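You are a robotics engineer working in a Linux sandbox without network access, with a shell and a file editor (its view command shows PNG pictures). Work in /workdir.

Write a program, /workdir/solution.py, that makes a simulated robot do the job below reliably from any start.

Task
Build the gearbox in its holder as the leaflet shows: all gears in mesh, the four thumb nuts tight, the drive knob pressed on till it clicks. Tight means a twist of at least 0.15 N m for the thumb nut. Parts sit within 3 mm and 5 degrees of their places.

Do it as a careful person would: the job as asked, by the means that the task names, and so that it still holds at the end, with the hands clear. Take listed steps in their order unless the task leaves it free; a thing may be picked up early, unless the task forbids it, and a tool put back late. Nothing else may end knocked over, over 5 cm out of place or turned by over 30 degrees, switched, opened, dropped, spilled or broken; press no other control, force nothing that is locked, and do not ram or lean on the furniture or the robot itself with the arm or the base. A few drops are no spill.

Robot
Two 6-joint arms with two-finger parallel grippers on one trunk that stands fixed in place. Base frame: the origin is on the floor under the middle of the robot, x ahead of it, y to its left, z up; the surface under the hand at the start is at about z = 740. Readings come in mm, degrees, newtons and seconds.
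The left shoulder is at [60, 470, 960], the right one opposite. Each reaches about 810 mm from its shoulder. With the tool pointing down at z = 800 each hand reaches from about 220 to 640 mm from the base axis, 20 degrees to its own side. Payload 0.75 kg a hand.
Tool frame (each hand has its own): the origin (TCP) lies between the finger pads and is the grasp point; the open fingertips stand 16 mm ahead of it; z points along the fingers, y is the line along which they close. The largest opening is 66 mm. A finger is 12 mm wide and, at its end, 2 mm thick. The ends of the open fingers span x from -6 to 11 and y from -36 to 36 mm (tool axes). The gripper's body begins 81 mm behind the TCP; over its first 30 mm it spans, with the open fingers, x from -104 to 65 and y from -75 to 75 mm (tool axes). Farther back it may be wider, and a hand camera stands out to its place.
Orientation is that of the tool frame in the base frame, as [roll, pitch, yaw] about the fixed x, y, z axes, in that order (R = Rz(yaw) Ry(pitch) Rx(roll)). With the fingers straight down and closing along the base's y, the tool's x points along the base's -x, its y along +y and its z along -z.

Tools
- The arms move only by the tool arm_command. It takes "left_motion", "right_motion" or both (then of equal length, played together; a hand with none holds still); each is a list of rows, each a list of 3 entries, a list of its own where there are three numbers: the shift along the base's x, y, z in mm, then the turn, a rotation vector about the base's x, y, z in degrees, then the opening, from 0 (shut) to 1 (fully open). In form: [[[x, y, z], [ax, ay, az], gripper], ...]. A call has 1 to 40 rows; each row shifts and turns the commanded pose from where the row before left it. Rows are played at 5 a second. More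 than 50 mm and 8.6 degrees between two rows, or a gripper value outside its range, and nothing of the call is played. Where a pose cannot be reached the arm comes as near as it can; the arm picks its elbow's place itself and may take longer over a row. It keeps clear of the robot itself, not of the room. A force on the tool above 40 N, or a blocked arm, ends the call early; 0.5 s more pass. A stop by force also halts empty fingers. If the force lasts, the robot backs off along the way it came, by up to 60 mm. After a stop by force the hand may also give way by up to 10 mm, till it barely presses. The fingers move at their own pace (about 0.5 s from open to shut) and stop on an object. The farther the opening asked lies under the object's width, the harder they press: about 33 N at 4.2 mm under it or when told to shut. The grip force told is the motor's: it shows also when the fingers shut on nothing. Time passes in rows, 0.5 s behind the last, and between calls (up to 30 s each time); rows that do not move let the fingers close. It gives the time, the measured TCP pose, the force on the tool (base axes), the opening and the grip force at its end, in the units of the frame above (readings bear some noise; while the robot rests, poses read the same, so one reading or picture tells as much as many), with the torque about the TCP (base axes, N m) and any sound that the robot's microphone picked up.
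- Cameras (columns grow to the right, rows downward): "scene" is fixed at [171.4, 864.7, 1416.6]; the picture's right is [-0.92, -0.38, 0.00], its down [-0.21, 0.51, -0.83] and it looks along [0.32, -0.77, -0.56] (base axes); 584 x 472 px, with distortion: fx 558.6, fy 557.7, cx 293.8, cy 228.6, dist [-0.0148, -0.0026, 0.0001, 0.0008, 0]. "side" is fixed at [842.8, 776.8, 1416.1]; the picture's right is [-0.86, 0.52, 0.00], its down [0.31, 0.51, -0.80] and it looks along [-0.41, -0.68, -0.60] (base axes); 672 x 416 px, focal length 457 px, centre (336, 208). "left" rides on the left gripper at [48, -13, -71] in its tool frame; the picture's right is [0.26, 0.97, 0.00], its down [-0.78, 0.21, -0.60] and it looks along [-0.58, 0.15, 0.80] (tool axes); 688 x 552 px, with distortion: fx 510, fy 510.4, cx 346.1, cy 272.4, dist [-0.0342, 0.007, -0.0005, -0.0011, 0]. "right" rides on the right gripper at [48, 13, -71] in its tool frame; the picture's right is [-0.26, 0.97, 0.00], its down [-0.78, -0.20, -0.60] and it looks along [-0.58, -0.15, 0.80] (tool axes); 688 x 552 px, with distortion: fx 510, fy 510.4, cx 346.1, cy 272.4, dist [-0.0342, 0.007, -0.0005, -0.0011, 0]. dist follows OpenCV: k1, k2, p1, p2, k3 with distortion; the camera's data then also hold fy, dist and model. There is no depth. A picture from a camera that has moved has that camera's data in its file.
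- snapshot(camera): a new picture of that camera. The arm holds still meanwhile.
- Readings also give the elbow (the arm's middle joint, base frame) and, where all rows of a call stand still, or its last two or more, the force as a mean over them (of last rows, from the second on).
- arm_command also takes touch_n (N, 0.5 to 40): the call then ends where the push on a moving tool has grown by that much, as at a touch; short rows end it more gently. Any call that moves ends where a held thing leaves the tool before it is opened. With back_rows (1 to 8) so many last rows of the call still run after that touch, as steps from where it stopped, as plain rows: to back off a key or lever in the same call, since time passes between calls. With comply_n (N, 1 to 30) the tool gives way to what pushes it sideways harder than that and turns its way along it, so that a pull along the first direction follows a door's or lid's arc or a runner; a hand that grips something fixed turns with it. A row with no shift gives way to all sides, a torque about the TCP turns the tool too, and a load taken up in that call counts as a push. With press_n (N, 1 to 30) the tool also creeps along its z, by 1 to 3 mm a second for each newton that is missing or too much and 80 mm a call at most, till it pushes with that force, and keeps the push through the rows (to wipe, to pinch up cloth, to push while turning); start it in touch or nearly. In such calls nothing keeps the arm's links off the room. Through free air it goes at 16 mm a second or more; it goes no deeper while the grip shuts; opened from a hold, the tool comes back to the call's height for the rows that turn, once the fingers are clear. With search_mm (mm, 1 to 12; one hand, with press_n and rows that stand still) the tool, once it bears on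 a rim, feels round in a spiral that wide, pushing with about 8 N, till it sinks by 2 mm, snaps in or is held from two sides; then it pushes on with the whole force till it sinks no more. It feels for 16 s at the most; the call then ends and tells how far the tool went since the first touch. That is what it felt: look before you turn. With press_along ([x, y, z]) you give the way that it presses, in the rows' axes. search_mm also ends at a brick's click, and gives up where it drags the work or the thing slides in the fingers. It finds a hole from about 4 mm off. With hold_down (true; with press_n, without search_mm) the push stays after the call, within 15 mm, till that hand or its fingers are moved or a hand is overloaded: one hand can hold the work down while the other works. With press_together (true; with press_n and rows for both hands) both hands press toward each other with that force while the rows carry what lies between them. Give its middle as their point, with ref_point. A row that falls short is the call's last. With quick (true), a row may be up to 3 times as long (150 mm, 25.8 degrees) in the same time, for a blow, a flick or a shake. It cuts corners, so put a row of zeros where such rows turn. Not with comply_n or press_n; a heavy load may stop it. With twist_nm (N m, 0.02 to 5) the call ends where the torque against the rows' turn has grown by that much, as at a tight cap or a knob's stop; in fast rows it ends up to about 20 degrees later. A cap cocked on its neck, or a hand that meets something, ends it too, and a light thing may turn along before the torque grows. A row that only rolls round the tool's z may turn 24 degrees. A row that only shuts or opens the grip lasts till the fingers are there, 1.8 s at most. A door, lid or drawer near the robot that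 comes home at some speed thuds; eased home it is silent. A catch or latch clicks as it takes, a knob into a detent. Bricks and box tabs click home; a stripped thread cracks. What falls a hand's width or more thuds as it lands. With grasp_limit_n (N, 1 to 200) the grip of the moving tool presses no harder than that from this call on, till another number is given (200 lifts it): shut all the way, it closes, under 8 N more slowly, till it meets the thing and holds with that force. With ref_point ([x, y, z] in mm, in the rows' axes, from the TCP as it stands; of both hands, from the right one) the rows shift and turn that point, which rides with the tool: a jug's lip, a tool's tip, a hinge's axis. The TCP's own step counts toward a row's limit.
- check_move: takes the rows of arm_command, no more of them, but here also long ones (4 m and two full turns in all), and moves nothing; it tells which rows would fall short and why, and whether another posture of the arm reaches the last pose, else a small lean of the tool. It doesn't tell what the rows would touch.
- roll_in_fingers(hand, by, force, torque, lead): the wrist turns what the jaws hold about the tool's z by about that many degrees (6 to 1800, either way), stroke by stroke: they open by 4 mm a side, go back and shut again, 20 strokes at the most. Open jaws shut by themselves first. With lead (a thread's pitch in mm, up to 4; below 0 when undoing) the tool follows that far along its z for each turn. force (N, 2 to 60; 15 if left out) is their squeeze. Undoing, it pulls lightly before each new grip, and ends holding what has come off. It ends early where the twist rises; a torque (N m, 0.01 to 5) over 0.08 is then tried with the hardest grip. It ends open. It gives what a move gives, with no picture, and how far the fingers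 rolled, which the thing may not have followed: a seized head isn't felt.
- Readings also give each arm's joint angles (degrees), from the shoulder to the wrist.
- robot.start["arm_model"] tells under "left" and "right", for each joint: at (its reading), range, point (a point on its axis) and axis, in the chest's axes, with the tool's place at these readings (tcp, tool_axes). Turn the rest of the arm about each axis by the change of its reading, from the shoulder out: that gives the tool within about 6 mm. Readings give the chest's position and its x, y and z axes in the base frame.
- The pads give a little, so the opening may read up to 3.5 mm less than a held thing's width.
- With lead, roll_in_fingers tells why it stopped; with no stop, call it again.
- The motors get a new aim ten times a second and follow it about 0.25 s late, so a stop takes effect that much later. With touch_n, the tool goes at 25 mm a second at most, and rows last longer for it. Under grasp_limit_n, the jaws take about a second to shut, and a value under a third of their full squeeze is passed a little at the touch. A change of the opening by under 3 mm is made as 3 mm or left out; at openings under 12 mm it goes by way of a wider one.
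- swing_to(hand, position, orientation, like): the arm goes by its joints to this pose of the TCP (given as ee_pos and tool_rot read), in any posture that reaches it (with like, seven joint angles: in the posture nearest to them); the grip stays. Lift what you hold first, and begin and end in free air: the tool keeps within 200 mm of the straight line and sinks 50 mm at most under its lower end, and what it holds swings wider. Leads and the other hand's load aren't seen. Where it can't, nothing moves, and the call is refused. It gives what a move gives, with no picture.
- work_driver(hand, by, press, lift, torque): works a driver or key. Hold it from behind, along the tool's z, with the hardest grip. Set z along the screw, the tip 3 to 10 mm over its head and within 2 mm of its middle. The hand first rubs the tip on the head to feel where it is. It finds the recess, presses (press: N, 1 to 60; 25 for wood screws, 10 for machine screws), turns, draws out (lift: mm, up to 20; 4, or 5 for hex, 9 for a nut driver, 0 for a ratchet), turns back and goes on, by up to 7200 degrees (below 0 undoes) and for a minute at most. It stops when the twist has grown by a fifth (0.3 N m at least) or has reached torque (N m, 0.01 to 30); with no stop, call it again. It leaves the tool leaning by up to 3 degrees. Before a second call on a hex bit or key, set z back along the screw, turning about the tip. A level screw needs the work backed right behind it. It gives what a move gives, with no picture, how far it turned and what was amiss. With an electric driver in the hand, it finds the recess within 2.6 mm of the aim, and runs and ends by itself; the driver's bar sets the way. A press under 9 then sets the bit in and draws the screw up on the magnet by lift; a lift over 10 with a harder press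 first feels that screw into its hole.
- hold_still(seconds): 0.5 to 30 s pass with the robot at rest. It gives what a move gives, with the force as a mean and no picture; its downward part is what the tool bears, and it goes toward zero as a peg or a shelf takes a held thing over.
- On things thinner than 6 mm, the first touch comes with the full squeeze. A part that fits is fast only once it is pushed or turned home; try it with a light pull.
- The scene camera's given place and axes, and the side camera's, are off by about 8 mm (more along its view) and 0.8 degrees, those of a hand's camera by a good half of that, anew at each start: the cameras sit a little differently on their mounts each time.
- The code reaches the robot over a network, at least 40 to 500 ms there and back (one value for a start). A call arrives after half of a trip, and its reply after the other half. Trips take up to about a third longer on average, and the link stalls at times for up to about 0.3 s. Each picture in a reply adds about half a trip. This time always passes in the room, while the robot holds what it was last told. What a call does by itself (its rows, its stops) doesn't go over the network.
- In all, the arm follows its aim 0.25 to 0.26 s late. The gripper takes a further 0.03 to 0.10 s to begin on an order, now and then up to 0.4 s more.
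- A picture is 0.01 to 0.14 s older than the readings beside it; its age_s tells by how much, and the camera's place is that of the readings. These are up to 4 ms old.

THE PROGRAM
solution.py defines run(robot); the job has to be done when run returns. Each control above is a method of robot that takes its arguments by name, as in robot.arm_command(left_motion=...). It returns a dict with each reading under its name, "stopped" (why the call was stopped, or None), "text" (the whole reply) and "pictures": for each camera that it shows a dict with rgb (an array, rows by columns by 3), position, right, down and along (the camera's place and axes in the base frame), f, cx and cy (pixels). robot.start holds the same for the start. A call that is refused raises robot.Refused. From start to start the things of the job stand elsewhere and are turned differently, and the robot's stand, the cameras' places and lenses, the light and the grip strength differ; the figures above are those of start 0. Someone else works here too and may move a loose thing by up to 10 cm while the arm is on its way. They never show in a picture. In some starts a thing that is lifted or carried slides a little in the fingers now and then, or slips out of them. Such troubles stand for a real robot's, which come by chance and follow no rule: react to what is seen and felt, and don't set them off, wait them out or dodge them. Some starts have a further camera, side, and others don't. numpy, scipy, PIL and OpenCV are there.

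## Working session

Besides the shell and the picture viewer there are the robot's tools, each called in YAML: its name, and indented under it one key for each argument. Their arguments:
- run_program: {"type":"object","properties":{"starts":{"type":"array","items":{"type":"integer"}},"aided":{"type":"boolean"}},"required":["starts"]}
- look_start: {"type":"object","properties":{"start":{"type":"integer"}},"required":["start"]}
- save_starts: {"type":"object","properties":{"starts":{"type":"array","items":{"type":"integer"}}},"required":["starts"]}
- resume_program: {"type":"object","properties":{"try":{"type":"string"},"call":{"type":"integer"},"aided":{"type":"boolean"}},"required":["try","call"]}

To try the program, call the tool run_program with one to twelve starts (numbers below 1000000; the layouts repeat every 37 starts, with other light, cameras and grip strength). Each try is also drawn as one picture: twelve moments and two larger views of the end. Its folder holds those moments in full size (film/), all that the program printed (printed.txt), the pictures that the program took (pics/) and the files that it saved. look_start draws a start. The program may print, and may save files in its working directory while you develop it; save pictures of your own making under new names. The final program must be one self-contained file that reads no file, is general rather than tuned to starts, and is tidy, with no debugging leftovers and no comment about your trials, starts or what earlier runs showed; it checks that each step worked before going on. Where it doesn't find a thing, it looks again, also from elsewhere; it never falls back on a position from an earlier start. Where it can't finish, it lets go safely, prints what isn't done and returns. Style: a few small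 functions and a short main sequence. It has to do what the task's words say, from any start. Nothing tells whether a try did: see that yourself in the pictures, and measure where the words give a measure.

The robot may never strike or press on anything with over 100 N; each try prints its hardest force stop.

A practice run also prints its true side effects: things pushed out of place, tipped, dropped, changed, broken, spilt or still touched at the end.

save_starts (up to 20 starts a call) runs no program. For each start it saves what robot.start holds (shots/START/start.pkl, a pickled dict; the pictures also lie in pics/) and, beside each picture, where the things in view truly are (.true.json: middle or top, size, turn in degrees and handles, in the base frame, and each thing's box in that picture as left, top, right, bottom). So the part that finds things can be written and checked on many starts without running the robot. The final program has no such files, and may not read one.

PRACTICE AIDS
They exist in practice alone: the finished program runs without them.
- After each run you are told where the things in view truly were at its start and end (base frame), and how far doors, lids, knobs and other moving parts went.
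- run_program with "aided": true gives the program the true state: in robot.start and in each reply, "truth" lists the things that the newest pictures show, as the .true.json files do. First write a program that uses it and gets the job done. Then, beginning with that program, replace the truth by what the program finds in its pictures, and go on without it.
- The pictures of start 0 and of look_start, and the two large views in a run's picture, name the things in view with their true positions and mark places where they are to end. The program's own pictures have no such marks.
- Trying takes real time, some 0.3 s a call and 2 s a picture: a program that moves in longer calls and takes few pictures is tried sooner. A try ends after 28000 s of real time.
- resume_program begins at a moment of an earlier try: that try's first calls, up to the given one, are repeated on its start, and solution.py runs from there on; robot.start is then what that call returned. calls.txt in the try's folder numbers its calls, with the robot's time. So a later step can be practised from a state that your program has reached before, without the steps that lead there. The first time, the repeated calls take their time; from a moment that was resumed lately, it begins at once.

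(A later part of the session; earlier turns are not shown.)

```bash
cd /workdir/dev; cat job.py
```

```text
from plan import *

IN_HAND, SEATED = (2, 0.8, 2, 1.5, 10, 6), (0.7, 0.7, 5, 0.7, 0.7, 10)
PIVOTS = ((0, 0), (0, 3), (0, -3), (4, 0), (-4, 0), (0, 7), (0, -7), (10, 0), (-10, 0), (20, 0), (-20, 0), (35, 0), (-35, 0))
TRIES = 8


class Load:
    """A thing in a hand."""

    def __init__(self, cell, arm, thing, held):
        self.cell, self.arm, self.thing, self.part, self.held = cell, arm, thing, thing.part, held

    @property
    def pose(self):
        return self.arm.pose @ self.held

    def tool_for(self, T):
        return T @ inv(self.held)

    def height(self, goal):
        return self.pose[2, 3] - goal[2, 3]

    def feel(self):
        if self.arm.width < 0.6 * self.part.width:
            self.cell.load = None
            raise Setback('it is not in the fingers')
        self.thing.pose = upright(self.pose)

    def look(self):
        """See how the thing lies in the fingers now; gives the picture."""
        self.feel()
        view, prior = View(self.arm), inv(self.arm.mount) @ self.held
        pads = upright(inv(self.held) @ shift(*PAD) @ turn(y=-180))
        others = [view.fingers, (HOLDER, inv(view.camera) @ self.cell.holder)]
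        guesses = [prior @ pads @ turn(y=pitch, z=yaw) @ inv(pads) for pitch, yaw in PIVOTS]
        best, share = prior, 0
        for k in range(len(guesses) + 3):
            if k == len(PIVOTS):
                guesses += [T for _, T in view.search(self.part.shape, guesses, 40, others)] + 3 * [prior]
            T, matched, _ = view.fit(self.part.shape, guesses[k], IN_HAND, others, (10, 8, 6, 4, 3, 2, 2), prior, pads)
            if matched > share + 0.02:
                best, share = T, matched
            if share > (0.72 if k > 6 else 0.84):
                break
        say('  in hand', twist(inv(pads) @ inv(prior) @ best @ pads), 'share %.2f' % share, k, 'width', self.arm.width)  # dev
        LOG[-1].update(tag='held', fits=[(self.part.shape, best)])  # dev
        if share < 0.5:
            raise Setback('it cannot be made out in the fingers')
        self.held = self.arm.mount @ best
        return view

    def reachable(self, T):
        tool = self.tool_for(T)
        return self.arm.stretch(tool) < STRETCH + 9 and clearance(apply(tool, hand_skin(self.part.width)), self.cell.posts(self.thing, T)) > -1

    def go(self, T, **options):
        self.arm.move(self.tool_for(T), **options)
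        self.feel()

    def carry(self, T):
        self.cell.travel(self.arm, self.tool_for(T), hang=self.arm.pose[2, 3] - self.pose[2, 3])
        self.feel()

    def sink(self, goal, depth, guided, **options):
        """One short step down toward the goal; gives whether it went freely."""
        before = self.height(goal)
        free = self.arm.sink(depth, self.tool_for(shift(z=before - depth) @ goal) if guided else None, **options)
        say('   sink %.1f' % depth, twist(inv(goal) @ self.pose), 'F %.1f' % self.arm.push, 'g' * guided, options or '')  # dev
        self.feel()
        return before - self.height(goal) > (0.25 if free else 0.55) * depth

    def lower(self, goal, floor, guided=True):
        """Feel the way down till the thing is only floor above the goal, with one shake where it sticks."""
        while self.height(goal) > floor + 1:
            depth = np.clip(self.height(goal) - floor, 2.5, 6 if guided else 4.5)
            if not self.sink(goal, depth, guided) and self.height(goal) > floor + 1.5 and not self.sink(goal, 3, guided, shake=1):
                return

    def let_go(self):
        self.thing.pose, self.cell.load = upright(self.pose), None
        self.arm.grip(min(self.part.width + 7, 66))
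        self.arm.move(shift(z=30) @ self.arm.pose, speed=10, settle=False)

    def set_down(self, place):
        self.carry(shift(z=12) @ place)
        self.lower(place, -0.5)
        self.let_go()
        self.thing.pose[2, 3] = TABLE


class Step:
    """How a part goes in. seats() gives the poses that will do. Heights above the seat: the entries, at which it
    meets something that it has to fit; firm, below which it finds the rest of its way alone; and floor, to let go."""

    def __init__(self, part, seats, entries, firm, floor=1.5, finish=Load.let_go):
        self.part, self.seats, self.entries, self.firm, self.floor, self.finish = part, seats, entries, firm, floor, finish

    def seat_near(self, T):
        """The seat that is turned most nearly as this pose is."""
        seats = [seat @ copy for seat in self.seats() for copy in self.part.copies()]
        seat = min(seats, key=lambda seat: abs(wrap(yaw_of(seat) - yaw_of(T))))
        return frame(seat[:3, 3], upright(T)[:3, :3]) if not self.part.period else seat


def see(cell, view, thing, guesses, reach, spread):
    """The thing's pose if the picture shows it near one of the guesses, else None."""
    turns = (0, -8, 8) if thing.part.period else (0,)
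    found = [view.match(thing.shape, [T @ turn(z=a) for a in turns], reach, spread, cell.around(thing, T)) for T in guesses]
    T, share, seen = max(found, key=lambda find: find[1] * (find[2] > 0.15))
    say('  see', thing.part.name, twist(inv(guesses[0]) @ T), 'share %.2f seen %.2f' % (share, seen))  # dev
    LOG[-1].update(tag='see'), LOG[-1].setdefault('fits', []).append((thing.shape, inv(view.camera) @ T))  # dev
    return T if share > 0.58 and seen > 0.15 else None


def take(cell, arm, thing, goals):
    """Pick a loose thing up in a grip that suits the goals; gives the load and the goal that it suits."""
    part = thing.part
    T = see(cell, cell.watch(arm, apply(thing.pose, (0, 0, part.height / 2))), thing, [thing.pose], 24, STANDING)
    if T is None or abs(T[2, 3] - thing.pose[2, 3]) > 5:
        raise Setback('it is not where it was')
    thing.pose = upright(T)
    merit, pick, goal = choose_grip(cell, arm, thing, goals)
    if pick is None:
        raise Setback('there is no room to grip it')
    say('  grip', arm.name, 'merit %.1f lean %.0f swing %.0f' % (merit, 180 - tilt_of(pick), arm.swing(pick)), thing.pose[:3, 3])  # dev
    grip = inv(thing.pose) @ pick
    cell.travel(arm, shift(z=part.height - part.tips + 14) @ pick, opening=min(part.width + 14, 66))
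    arm.line_up(pick, PAD, 10, 1.3)
    arm.sink(arm.pose[2, 3] - pick[2, 3])
    say('  at pick', twist(inv(pick) @ arm.pose), 'F %.1f' % arm.push)  # dev
    arm.grip(0, grasp_limit_n=200)
    held = inv(arm.pose) @ thing.pose
    cell.load = load = Load(cell, arm, thing, shift(y=-apply(held @ grip, PAD)[1]) @ held)
    load.feel()
    arm.move(shift(z=30) @ arm.pose, speed=8)
    load.look()
    return load, goal


def enter(load, step, goal):
    """Bring the load down from above its first entry; gives whether it got firmly in."""
    cell, part = load.cell, load.part
    lever = 50 if part in (RING, COVER) else 13 if part in GEARS else 2
    for entry in step.entries:
        target = goal.copy()
        if goal[2, 3] + entry > PLATE + SHAFT_TOP - 3:
            target[:2, 3] += cell.core.pose[:2, 3] - step.seat_near(goal)[:2, 3]
        load.arm.line_up(load.tool_for(shift(z=entry - 0.5) @ target), load.held[:3, 3], lever, 0.5)
        load.sink(target, load.height(target) - entry - 0.5, False)
        load.lower(target, max(entry - 4, step.floor), guided=False)
        if load.height(target) > max(entry - 2.3, step.firm):
            return False
    load.lower(goal, step.floor)
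    return load.height(goal) < step.firm


def insert(load, step, goal):
    """Carry the load over its seat and lower it in, looking again and starting anew where it sticks."""
    above, low, goal = shift(z=step.entries[0] + 13), shift(z=step.floor), step.seat_near(goal)
    if not (load.reachable(low @ goal) and load.reachable(above @ goal)):
        raise Setback('it lies badly in the fingers')
    load.carry(above @ goal)
    load.arm.heard.clear()
    for twist_by in (0, 0, 8, -8, 15):
        view = load.look()
        error = load.cell.register(view)
        goal = step.seat_near(goal)
        if not load.reachable(low @ goal):
            raise Setback('it lies badly in the fingers')
        if enter(load, step, error @ goal @ turn(z=twist_by * (load.part in GEARS))):
            return step.finish(load)
        say('  stuck at %.1f' % load.height(goal))  # dev
        load.go(above @ upright(load.pose) @ shift(z=-load.height(goal)), speed=5)
    raise Setback('it does not go in')


def is_seated(cell, arm, thing, step):
    """Look whether the thing sits in its seat; where it sits higher, its pose is noted."""
    seat = step.seat_near(thing.pose)
    for swing in (0, 30):
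        view = cell.watch(arm, apply(seat, (0, 0, thing.part.height / 2)), swing=swing)
        T = see(cell, view, thing, [seat], 12, SEATED)
        if T is None or T[2, 3] - seat[2, 3] > 2:
            T = see(cell, view, thing, [shift(z=z) @ seat for z in (0, 5, 10, 15, 20, *step.entries)], 12, SEATED)
        if T is not None:
            thing.pose = upright(T)
            thing.built = T[2, 3] - seat[2, 3] < 2
            if thing.built:
                take_in(cell, thing, seat)
                cell.register(view)
            return thing.built
    seek(cell, arm, thing)
    return False


def take_in(cell, thing, seat):
    """Make a seated thing part of what is known of the gearbox."""
    thing.pose[2, 3] = seat[2, 3]
    if thing.part in (RING, COVER):
        cell.casing.add(thing.shape, seat[2, 3] - PLATE)
    elif thing.part in (OUTPUT, MIDDLE, SUN):
        cell.core, thing.shape = thing, shaft_shape(32) if thing.part is SUN else carrier_shape(thing.part.posts[0, 3])
    elif thing.part is PLANET:
        count = sum(other.built and other.part is PLANET for other in cell.things)
        cell.core.shape = carrier_shape(cell.core.part.posts[0, 3], (count - 1) % 3 + 1)


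def seek(cell, arm, thing):
    """Look for a thing that is not where it was: round that place first, then all over the table."""
    cell.things.remove(thing)
    count = len(cell.things)
    for distance, swing in ((260, 0), (330, 30), (330, -30)):
        cell.note([cell.watch(arm, np.r_[thing.pose[:2, 3], TABLE], distance, swing)])
        if len(cell.things) > count:
            return
    find_all(cell)


def find_all(cell):
    for swing in (0, 7, -7):
        if any(cell.note(cell.sweep(arm, swing)) for arm in cell.arms):
            return


def put_away(cell):
    """Set down on a free place of the table whatever a hand holds."""
    load = cell.load
    if load:
        places = [shift(*place[:3, 3]) @ turn(z=yaw_of(load.pose) + a) for place in free_places(cell, load.thing)[:240:4] for a in range(-90, 91, 30)]
        hand, posts = hand_skin(load.part.width, min(load.part.width + 7, 66)), cell.posts(load.thing)
        load.set_down(best_pose(load.arm, map(load.tool_for, places), hand, posts)[1] @ load.held)


def next_pick(cell, step):
    """Arm and thing for the next pick, and where to take it: to its seats, or to a place on the way (then last: False)."""
    loose = [thing for thing in cell.things if thing.part is step.part and not thing.built]
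    if not loose:
        raise Unfinished(f'no {step.part.name} can be found')
    astray = [thing for thing in loose if cell.is_over_gearbox(thing.pose)]
    seats = [shift(z=step.floor) @ seat for seat in step.seats()]
    arm, thing, goals = choose_way(cell, astray or loose, seats)
    return arm, thing, goals, goals is seats


def install(cell, step):
    """Build one part in, and try anew where something goes amiss."""
    for _ in range(TRIES):
        arm, thing, goals, direct = next_pick(cell, step)
        try:
            load, goal = take(cell, arm, thing, goals)
            if not direct:
                load.set_down(goal)
                continue
            insert(load, step, goal)
            thing.built = step.part is KNOB
        except Setback as trouble:
            print(f'{step.part.name}: {trouble}')
            budget(cell)  # dev
            if cell.load:
                put_away(cell)
                continue
        if not cell.is_over_gearbox(thing.pose):
            seek(cell, arm, thing)
        elif thing.built or is_seated(cell, arm, thing, step):
            mark(cell, step.part.name + ' %d' % sum(t.built and t.part is step.part for t in cell.things))  # dev
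            return thing
        else:  # dev
            budget(cell)  # dev
    raise Unfinished(f'the {step.part.name} would not go in')


def planet_seat(cell, k):
    """Pose of a planet on a pin of the carrier, with its teeth in the ring's gaps."""
    x, y, z = apply(inv(cell.holder) @ cell.core.pose, (*PINS[k], cell.core.part.posts[0, 3]))
    return cell.holder @ shift(x, y, z) @ turn(z=15 - 2 * np.degrees(np.arctan2(y, x)))


def sun_seats(cell, rise):
    """Poses of a gear amid the carrier's planets, with its teeth in their gaps."""
    T = inv(cell.holder) @ cell.core.pose
    x, y, z = apply(T, (0, 0, cell.core.part.posts[0, 3] + rise))
    return [cell.holder @ shift(x / 2, y / 2, z) @ turn(z=4 * yaw_of(T) + a) for a in range(0, 120, 30)]


def survey(cell):
    """Find the holder, learn the arms' errors on it, and find the parts."""
    for arm in cell.arms:
        cell.park(arm)
    for swing in (0, 7, -7):
        views = [view for arm in cell.arms for view in cell.sweep(arm, swing)]
        cell.holder, cell.sightings = cell.spot_holder(views), []
        if cell.holder is not None and all(cell.calibrate(arm) or cell.calibrate(arm) for arm in cell.arms[::-1]):
            say(len(cell.sightings), twist(cell.holder), np.linalg.norm(cell.adjust(), axis=1).max())  # dev
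            if not cell.note(views):
                say('missing', len(cell.things))  # dev
                find_all(cell)
            say(*[(t.part.name[:3], t.pose[:2, 3].round().astype(int).tolist()) for t in cell.things])  # dev
            mark(cell, 'survey')  # dev
            return
    raise Unfinished('the holder cannot be made out')
```

```bash
cd /workdir/dev; cat last.py plan.py devlog.py
```

```text
from job import *

NUT_FREE, NUT_NEARLY_HOME, PITCH, TWIST = 82.2, 77.6, 1.0, 0.3
CROSSWISE = STUDS[[0, 2, 1, 3]]


def row_angle(T):
    """How far a row may turn the hand round an upright axis: the more it leans, the less."""
    return min(20, 5 / max(np.hypot(*T[:2, 2]), 0.01))


def turn_nut(arm, axis, by, **options):
    """Turn what the hand holds clockwise round the upright through axis, bearing down a little.

    Gives the twist felt at the end (N m), and whether the fingers went round as meant."""
    start, n = arm.pose, int(by / row_angle(arm.pose)) + 1
    poses = [shift(*axis) @ turn(z=-a) @ shift(*-axis) @ shift(z=-PITCH * a / 360) @ start for a in by * np.arange(1, n + 1) / n]
    try:
        arm.play(arm.aims_along(poses, push=3)[0], quick=True, **options)
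    except Setback as trouble:
        say('  ', trouble)  # dev
        pass
    felt = arm.moment @ arm.pose[:3, 2] / arm.pose[2, 2]
    say('  turned %d' % by, twist(inv(poses[-1]) @ arm.pose), 'z %.1f' % (apply(arm.pose, PAD)[2] - PLATE), 'w', arm.width, arm.reply[arm.name + '_grip_force'], arm.reply[arm.name + '_contact_force'], arm.moment, 'tz %.2f' % felt, 't', arm.reply['time'])  # dev
    return felt, not arm.reply['stopped'] and np.linalg.norm(apply(arm.pose, PAD) - apply(poses[-1], PAD)) < 4


def start_thread(load):
    """Give a nut that sits on the tip of its stud a first turn, and let go."""
    arm, axis = load.arm, load.pose[:3, 3]
    hand, posts = hand_skin(NUT.width, NUT.width + 7), load.cell.posts(load.thing, load.pose)
    room = next((a for a in range(10, 240, 10) if rate(arm, shift(*axis) @ turn(z=-a) @ shift(*-axis) @ arm.pose, hand, posts) < -20), 240)
    turn_nut(arm, axis, max(room - 10, 20))
    load.let_go()


class Stroke:
    """The poses in which one arm turns a nut, from the first grip to the last."""

    def __init__(self, cell, nut, stud):
        self.cell, self.nut, self.axis = cell, nut, apply(cell.holder, (*stud, 0))
        hand, posts = hand_skin(NUT.width, NUT.width + 14), cell.posts(nut, nut.pose)
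        ways = [(*best_stroke(arm, [shift(*self.axis + (0, 0, NUT_NEARLY_HOME)) @ copy @ NUT.grips(lean)[0] for copy in NUT.copies()],
                              hand, posts), lean, arm) for arm in cell.arms for lean in LEANS]
        merit, self.poses, lean, self.arm = max(ways, key=lambda way: way[0] + len(way[1]) / 3 - way[2] / 12)
        if merit == -np.inf:
            raise Unfinished('no hand can turn a thumb nut')
        self.angle = 10 * len(self.poses) - 10
        say('  strokes', self.arm.name, 'merit %.1f' % merit, lean, self.angle)  # dev
        cell.use(self.arm)
        cell.travel(self.arm, shift(z=24) @ self.lifted(self.poses[0]), opening=NUT.width + 14)
        self.arm.move(self.lifted(self.poses[0]), speed=6)

    @property
    def level(self):
        return self.nut.pose[2, 3] - PLATE

    def lifted(self, T):
        return shift(z=self.level - NUT_NEARLY_HOME) @ T

    def look(self):
        """See how far down the nut is."""
        guesses = [shift(*self.axis[:2], self.nut.pose[2, 3] + z) for z in (0, 3, -3)]
        T = see(self.cell, View(self.arm), self.nut, guesses, 12, SEATED)
        if T is None:
            raise Setback('it is not on its stud')
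        self.nut.pose = shift(*self.axis[:2], T[2, 3])
        say('  nut at %.2f' % self.level, twist(inv(self.lifted(self.poses[0])) @ self.arm.pose))  # dev

    def go_back(self):
        """Open the fingers and take them back to the first grip."""
        arm = self.arm
        arm.grip(NUT.width + 14)
        arm.anchor()
        back = wrap(heading_of(self.poses[0]) - heading_of(arm.pose) - 150) + 150
        angles = np.linspace(-back, 0, int(abs(back) / (1.2 * row_angle(arm.pose))) + 2)[1:]
        aims = arm.aims_along([shift(*self.axis) @ turn(z=a) @ shift(*-self.axis) @ self.lifted(self.poses[0]) for a in angles])[0]
        arm.play(aims + aims[-1:], quick=True)
        if np.linalg.norm(apply(arm.pose, PAD) - apply(self.lifted(self.poses[0]), PAD)) > 3.5:
            arm.move(self.lifted(self.poses[0]), speed=5)

    def leave(self):
        self.arm.grip(NUT.width + 14)
        self.arm.move(shift(z=30) @ self.arm.pose, speed=10, settle=False)


def run_down(cell, nut, stud):
    """Spin a nut down till it is just short of the cover."""
    stroke, idle = Stroke(cell, nut, stud), 0
    stroke.look()
    while stroke.level > NUT_NEARLY_HOME + 0.15:
        before, turned, smooth = stroke.level, 0, True
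        while smooth and turned < 500 and stroke.level > NUT_NEARLY_HOME + 0.1:
            by = min(stroke.angle, 360 * (stroke.level - NUT_NEARLY_HOME) / PITCH)
            stroke.arm.grip(0, grasp_limit_n=15)
            smooth = turn_nut(stroke.arm, stroke.axis, by, twist_nm=0.2)[1]
            nut.pose[2, 3], turned = nut.pose[2, 3] - PITCH * by / 360 * smooth, turned + by
            stroke.go_back()
        stroke.look()
        idle = idle + 1 if before - stroke.level < 0.3 else 0
        if idle > 3 or idle and stroke.level < NUT_NEARLY_HOME + 1:
            break
    stroke.leave()
    if stroke.level > NUT_FREE - 2:
        raise Unfinished('a thumb nut does not run down its thread')


def tighten(cell, nut, stud):
    """Turn a nut on in short steps till the wrist feels that it is tight."""
    stroke, tight = Stroke(cell, nut, stud), 0
    for _ in range(4 + 720 // stroke.angle):
        stroke.arm.grip(0, grasp_limit_n=22)
        for _ in range(stroke.angle // 15):
            felt, smooth = turn_nut(stroke.arm, stroke.axis, 15)
            if felt > TWIST or not smooth:
                tight += felt > 0.6 * TWIST
                break
        if tight == 2:
            stroke.arm.grip(NUT.width + 14)  # dev
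            stroke.look()  # dev
            return stroke.leave()
        stroke.go_back()
    stroke.leave()
    raise Unfinished('a thumb nut does not get tight')


def press_home(load):
    """Push the knob down its shaft, harder and harder, till it clicks; then let go."""
    arm = load.arm
    for push in (10, 16, 21, 25, 29, 33, 0, 20, 27, 33):
        if arm.heard:
            break
        if push:
            arm.sink(1.5, push=push)
        else:
            arm.grip(KNOB.width + 7)
            arm.grip(0)
        say('  press', push, twist(inv(load.cell.holder) @ load.pose), arm.reply[arm.name + '_contact_force'], arm.width)  # dev
    clicked = bool(arm.heard)
    load.let_go()
    if not clicked:
        raise Unfinished('the drive knob does not click home')


def at(cell, z, place=(0, 0), turns=(0,)):
    """Seats at this height over the base plate."""
    return lambda: [cell.holder @ shift(*place, z) @ turn(z=a) for a in turns]


def stack(cell):
    """The leaflet's steps up to the nuts, in their order."""
    planets = [Step(PLANET, lambda k=k: [planet_seat(cell, k)], [19.5], 7) for k in range(3)]
    return [Step(OUTPUT, at(cell, -8.6, turns=range(0, 120, 15)), [8.6], 3.5, 1),
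            Step(RING, at(cell, 0), [STUD_TOP], STUD_TOP - 6), *planets,
            Step(MIDDLE, lambda: sun_seats(cell, 1), [11.1], 5),
            Step(RING, at(cell, 30), [STUD_TOP - 30], STUD_TOP - 36), *planets,
            Step(SUN, lambda: sun_seats(cell, 0), [12.1], 6),
            Step(COVER, at(cell, 60), [SHAFT_TOP - 60, STUD_TOP - 60], 18),
            Step(BEARING, at(cell, 79), [SHAFT_TOP - 79], 8, 5)]


def fasten(cell):
    nuts = []
    for stud in CROSSWISE:
        nuts.append(install(cell, Step(NUT, at(cell, NUT_FREE, stud), [STUD_TOP - NUT_FREE], 1.3, -0.8, start_thread)))
        run_down(cell, nuts[-1], stud)
        mark(cell, 'down %d' % len(nuts))  # dev
    for nut, stud in zip(nuts[::-1], CROSSWISE[::-1]):
        tighten(cell, nut, stud)
        mark(cell, 'tight %d %d' % tuple(np.sign(stud)))  # dev


def knob_on(cell):
    arm = min(cell.arms, key=lambda arm: np.linalg.norm(arm.shoulder - cell.holder[:3, 3]))
    cell.register(cell.watch(arm, apply(cell.holder, (0, 0, SHAFT_TOP))))
    install(cell, Step(KNOB, lambda: [shift(*cell.core.pose[:2, 3], PLATE + 91)], [SHAFT_TOP - 91], 4.5, 0.5, press_home))


def run(robot):
    robot = Counted(robot)  # dev
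    cell = Cell(robot)
    try:
        survey(cell)
        for step in stack(cell):
            install(cell, step)
        fasten(cell)
        knob_on(cell)
        print('The gearbox is built.')
    except (Unfinished, Setback) as trouble:
        print(f'Not done: {trouble}.')
    finally:  # dev
        dump(cell)  # dev
    cell.watch(cell.arms[cell.busy == 'right'], apply(cell.holder, (0, 0, 60)), 240); dump(cell)  # dev
    for arm in cell.arms:
        cell.park(arm)
    say('== end', SETBACKS[0], 'setbacks;', [k for k in MARKS if 'setb' not in k][-1])  # dev
from cell import *

LEANS = (0, 8, 15, 20, 25, 30, 35, 40, 45, 50)
STRETCH = 592


def rate(arm, T, hand, posts):
    """Merit of a tool pose: clear of the posts, well within reach, and with the wrist little twisted."""
    swing = abs(arm.swing(T))
    stretch = np.inf if swing > 145 else max(arm.stretch(T), arm.stretch(shift(z=max(0, PLATE + 135 - T[2, 3])) @ T))
    if stretch > STRETCH or apply(T, BODY_SKIN)[:, 2].min() < TABLE + 8:
        return -np.inf
    room = clearance(apply(T, hand), posts)
    return -np.inf if room < 1 else -24 / min(room, 14) - max(stretch - 570, 0) / 15 - (swing / 60) ** 2


def best_pose(arm, poses, hand, posts):
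    return max(((rate(arm, T, hand, posts), T) for T in poses), key=lambda pair: pair[0])


def best_stroke(arm, poses, hand, posts):
    """Merit and poses of the best clockwise stroke, given tool poses 10 degrees apart all round a nut."""
    merits = np.array([rate(arm, T, hand, posts) for T in poses])
    strokes = [np.arange(k, k - n, -1) for k in range(len(poses)) for n in range(7, 24, 2)]
    merit, stroke = max(((merits[stroke].min() + len(stroke) / 3 - 4.5, stroke) for stroke in strokes), key=lambda pair: pair[0])
    return min(merit, -1.7), [poses[k] for k in stroke]


def choose_grip(cell, arm, thing, goals):
    """Merit, tool pose for taking the thing, and the pose in which the thing is then set down."""
    part, here, there = thing.part, cell.posts(thing, thing.pose), cell.posts(thing, goals[0])
    wide, narrow = (hand_skin(part.width, min(part.width + more, 66)) for more in (14, 7))
    own = part.posts[1:] if part is RING else part.posts[2:]
    best = (-np.inf, None, None)
    for lean in LEANS:
        cost = lean / 12 + max(lean - 35, 0) / 3
        for grip in part.grips(lean):
            if -3.4 - cost < best[0] or part in (RING, OUTPUT, MIDDLE) and clearance(apply(grip, wide), own) < 3:
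                continue
            take, pick = best_pose(arm, [thing.pose @ copy @ grip for copy in part.copies()], wide, here)
            if take - 1.7 - cost > best[0]:
                places = [goal @ copy @ grip for goal in goals for copy in part.copies()]
                if part is NUT and cell.is_over_gearbox(goals[0]):
                    put, (place, *_) = best_stroke(arm, places, narrow, there)
                else:
                    put, place = best_pose(arm, places, narrow, there)
                if take + put - cost > best[0]:
                    best = (take + put - cost, pick, place @ inv(pick) @ thing.pose)
    return best


def free_places(cell, thing):
    """Places on the table with room round them, those first that both arms reach best."""
    others = np.array([(*other.pose[:2, 3], other.part.radius) for other in cell.things if other is not thing] +
                      [(*cell.stand, 35)] * (cell.stand is not None))
    places = []
    for x in range(310 + int(thing.part.radius), 620, 15):
        for y in range(-360, 361, 15):
            beside = np.maximum(np.abs(apply(inv(cell.holder), (x, y, PLATE))[:2]) - (65, 75), 0)
            room = min(np.linalg.norm(beside), (np.hypot(others[:, 0] - x, others[:, 1] - y) - others[:, 2]).min()) - thing.part.radius
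            if room > 12:
                places.append((np.hypot(x - 60, abs(y) + 470) - 3 * min(room, 40), x, y))
    return [shift(x, y, TABLE) for _, x, y in sorted(places)]


def choose_way(cell, things, goals):
    """Arm, thing and goals for the next pick: these goals if they can be reached well, else a place on the way."""
    merit, arm, thing = max(((choose_grip(cell, arm, thing, goals)[0], arm, thing) for thing in things for arm in cell.arms),
                            key=lambda way: way[0])
    best = (merit, arm, thing, goals)
    if merit > -13:
        return best[1:]
    places = free_places(cell, things[0])[:60:6]
    tries = [(thing, place) for place in places for thing in things]
    for count, (thing, place) in enumerate(tries):
        stops = [place @ turn(z=a) for a in thing.part.yaws(15)]
        (first, _, stop), arm = max(((choose_grip(cell, arm, thing, stops), arm) for arm in cell.arms), key=lambda way: way[0][0])
        if first > -np.inf:
            now, thing.pose = thing.pose, stop
            second = max(choose_grip(cell, arm, thing, goals)[0] for arm in cell.arms)
            thing.pose = now
            if min(first, second) - 3 > best[0]:
                best = (min(first, second) - 3, arm, thing, [stop])
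        if best[0] > -14 - count / 2:
            break
    if best[0] == -np.inf:
        raise Unfinished(f'no way was found to take the {things[0].part.name} to its place')
    return best[1:]
import pickle, time, os
LOG, TAG, CALLS, TRACE, SETBACKS = [], [''], [0], [], [0, 6]
_look = Arm.look
def _logged(self):
    d = _look(self)
    LOG.append(dict(tag=TAG[0], cam=self.name, pic={**d, 'rgb': cv2.imencode('.jpg', np.ascontiguousarray(d['rgb']), [1, 97, cv2.IMWRITE_JPEG_SAMPLING_FACTOR, cv2.IMWRITE_JPEG_SAMPLING_FACTOR_444])[1]}, q=self.q.copy(), width=self.width, time=self.reply.get('time'), call=CALLS[0]))
    print(f'  [pic {len(LOG) - 1} call {CALLS[0]} t {self.reply["time"]:.0f}]')
    return d
Arm.look = _logged
np.set_printoptions(suppress=True, precision=2, linewidth=170)
class Counted:
    def __init__(self, robot): self._r = robot
    def __getattr__(self, k):
        v = getattr(self._r, k)
        if k in ('start', 'Refused'): return v
        def call(*a, **kw):
            CALLS[0] += 1
            r = v(*a, **kw)
            if k != 'snapshot':
                TRACE.append((CALLS[0], k, kw, {a: b for a, b in r.items() if a not in ('pictures', 'truth', 'text')}))
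                odd = [l for l in r['text'].split('\n') if not l.startswith(('time', 'left', 'right', 'chest'))]
                if odd: print('  !!', CALLS[0], odd, [a for a in r if not a.startswith(('time', 'left', 'right', 'chest', 'text', 'stopped'))])
            return r
        return call
def budget(c):
    SETBACKS[0] += 1; mark(c, 'setback %d' % SETBACKS[0])
    if SETBACKS[0] > SETBACKS[1]: raise Unfinished('dev budget')
def state(c):
    return pickle.dumps(dict(holder=c.holder, stand=c.stand, busy=c.busy, things=[(t.part.name, t.pose, t.built) for t in c.things], calls=CALLS[0],
        arms=[{k: v for k, v in a.__dict__.items() if k != 'robot'} for a in c.arms], load=c.load and (c.load.arm.name, c.things.index(c.load.thing), c.load.held)))
MARKS = {}
def mark(c, name):
    MARKS[name] = state(c); print(f'== {name}: call {CALLS[0]} t {max(a.reply["time"] for a in c.arms):.0f} cpu {time.process_time():.0f} real {time.time() - T0:.0f}', flush=True)
    pickle.dump(MARKS, open('marks.pkl', 'wb'))
T0 = time.time()
def restore(robot, run, name):
    s = pickle.loads(pickle.load(open(f'/workdir/runs/{run}/marks.pkl', 'rb'))[name])
    c = Cell.__new__(Cell); c.holder, c.stand, c.sightings, c.things, c.arms = s['holder'], s['stand'], [], [], []
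    c.busy, c.casing, c.core, c.load = s.get('busy'), plate_shape(), None, None
    for n, T, b in s['things']: c.things.append(Thing(next(p for p in PARTS if p.name == n), T))
    for t, (n, T, b) in sorted(zip(c.things, s['things']), key=lambda p: p[0].pose[2, 3] + 3 * (p[0].part in (SUN, MIDDLE))):
        if b:
            t.built = True
            take_in(c, t, c.holder @ shift(z=30 * round((T[2, 3] - PLATE) / 30)) if t.part in (RING, COVER) else T)
    for d in s['arms']:
        a = Arm.__new__(Arm); a.__dict__.update(d); a.robot = robot; c.arms.append(a)
        a.heard = []
        if 'leads' not in d:
            a.leads, a.doubts = LEADS.copy(), np.array([np.diag(spread ** 2) for spread in LEAD_SPREAD])
            a.read(robot.start if robot and a.name + '_ee_pos' in robot.start else a.reply); a.anchored = False
    for a in c.arms:
        if not hasattr(a, 'command'): a.command, a.anchored = a.motor_pose(a.at_ease()), False
    if s.get('load'): c.load = Load(c, c.arms[s['load'][0] == 'right'], c.things[s['load'][1]], s['load'][2])
    CALLS[0] = s['calls']
    return c
def dump(c, **more):
    log = [{**l, 'fits': [(sh.__dict__, T) for sh, T in l.get('fits', [])]} for l in LOG]
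    pickle.dump(dict(log=log, trace=TRACE, holder=c.holder, cal={a.name: a.errors for a in c.arms}, leads={a.name: a.leads for a in c.arms}, **more), open('log.pkl', 'wb'))
def say(*a): print(*a, flush=True)
```

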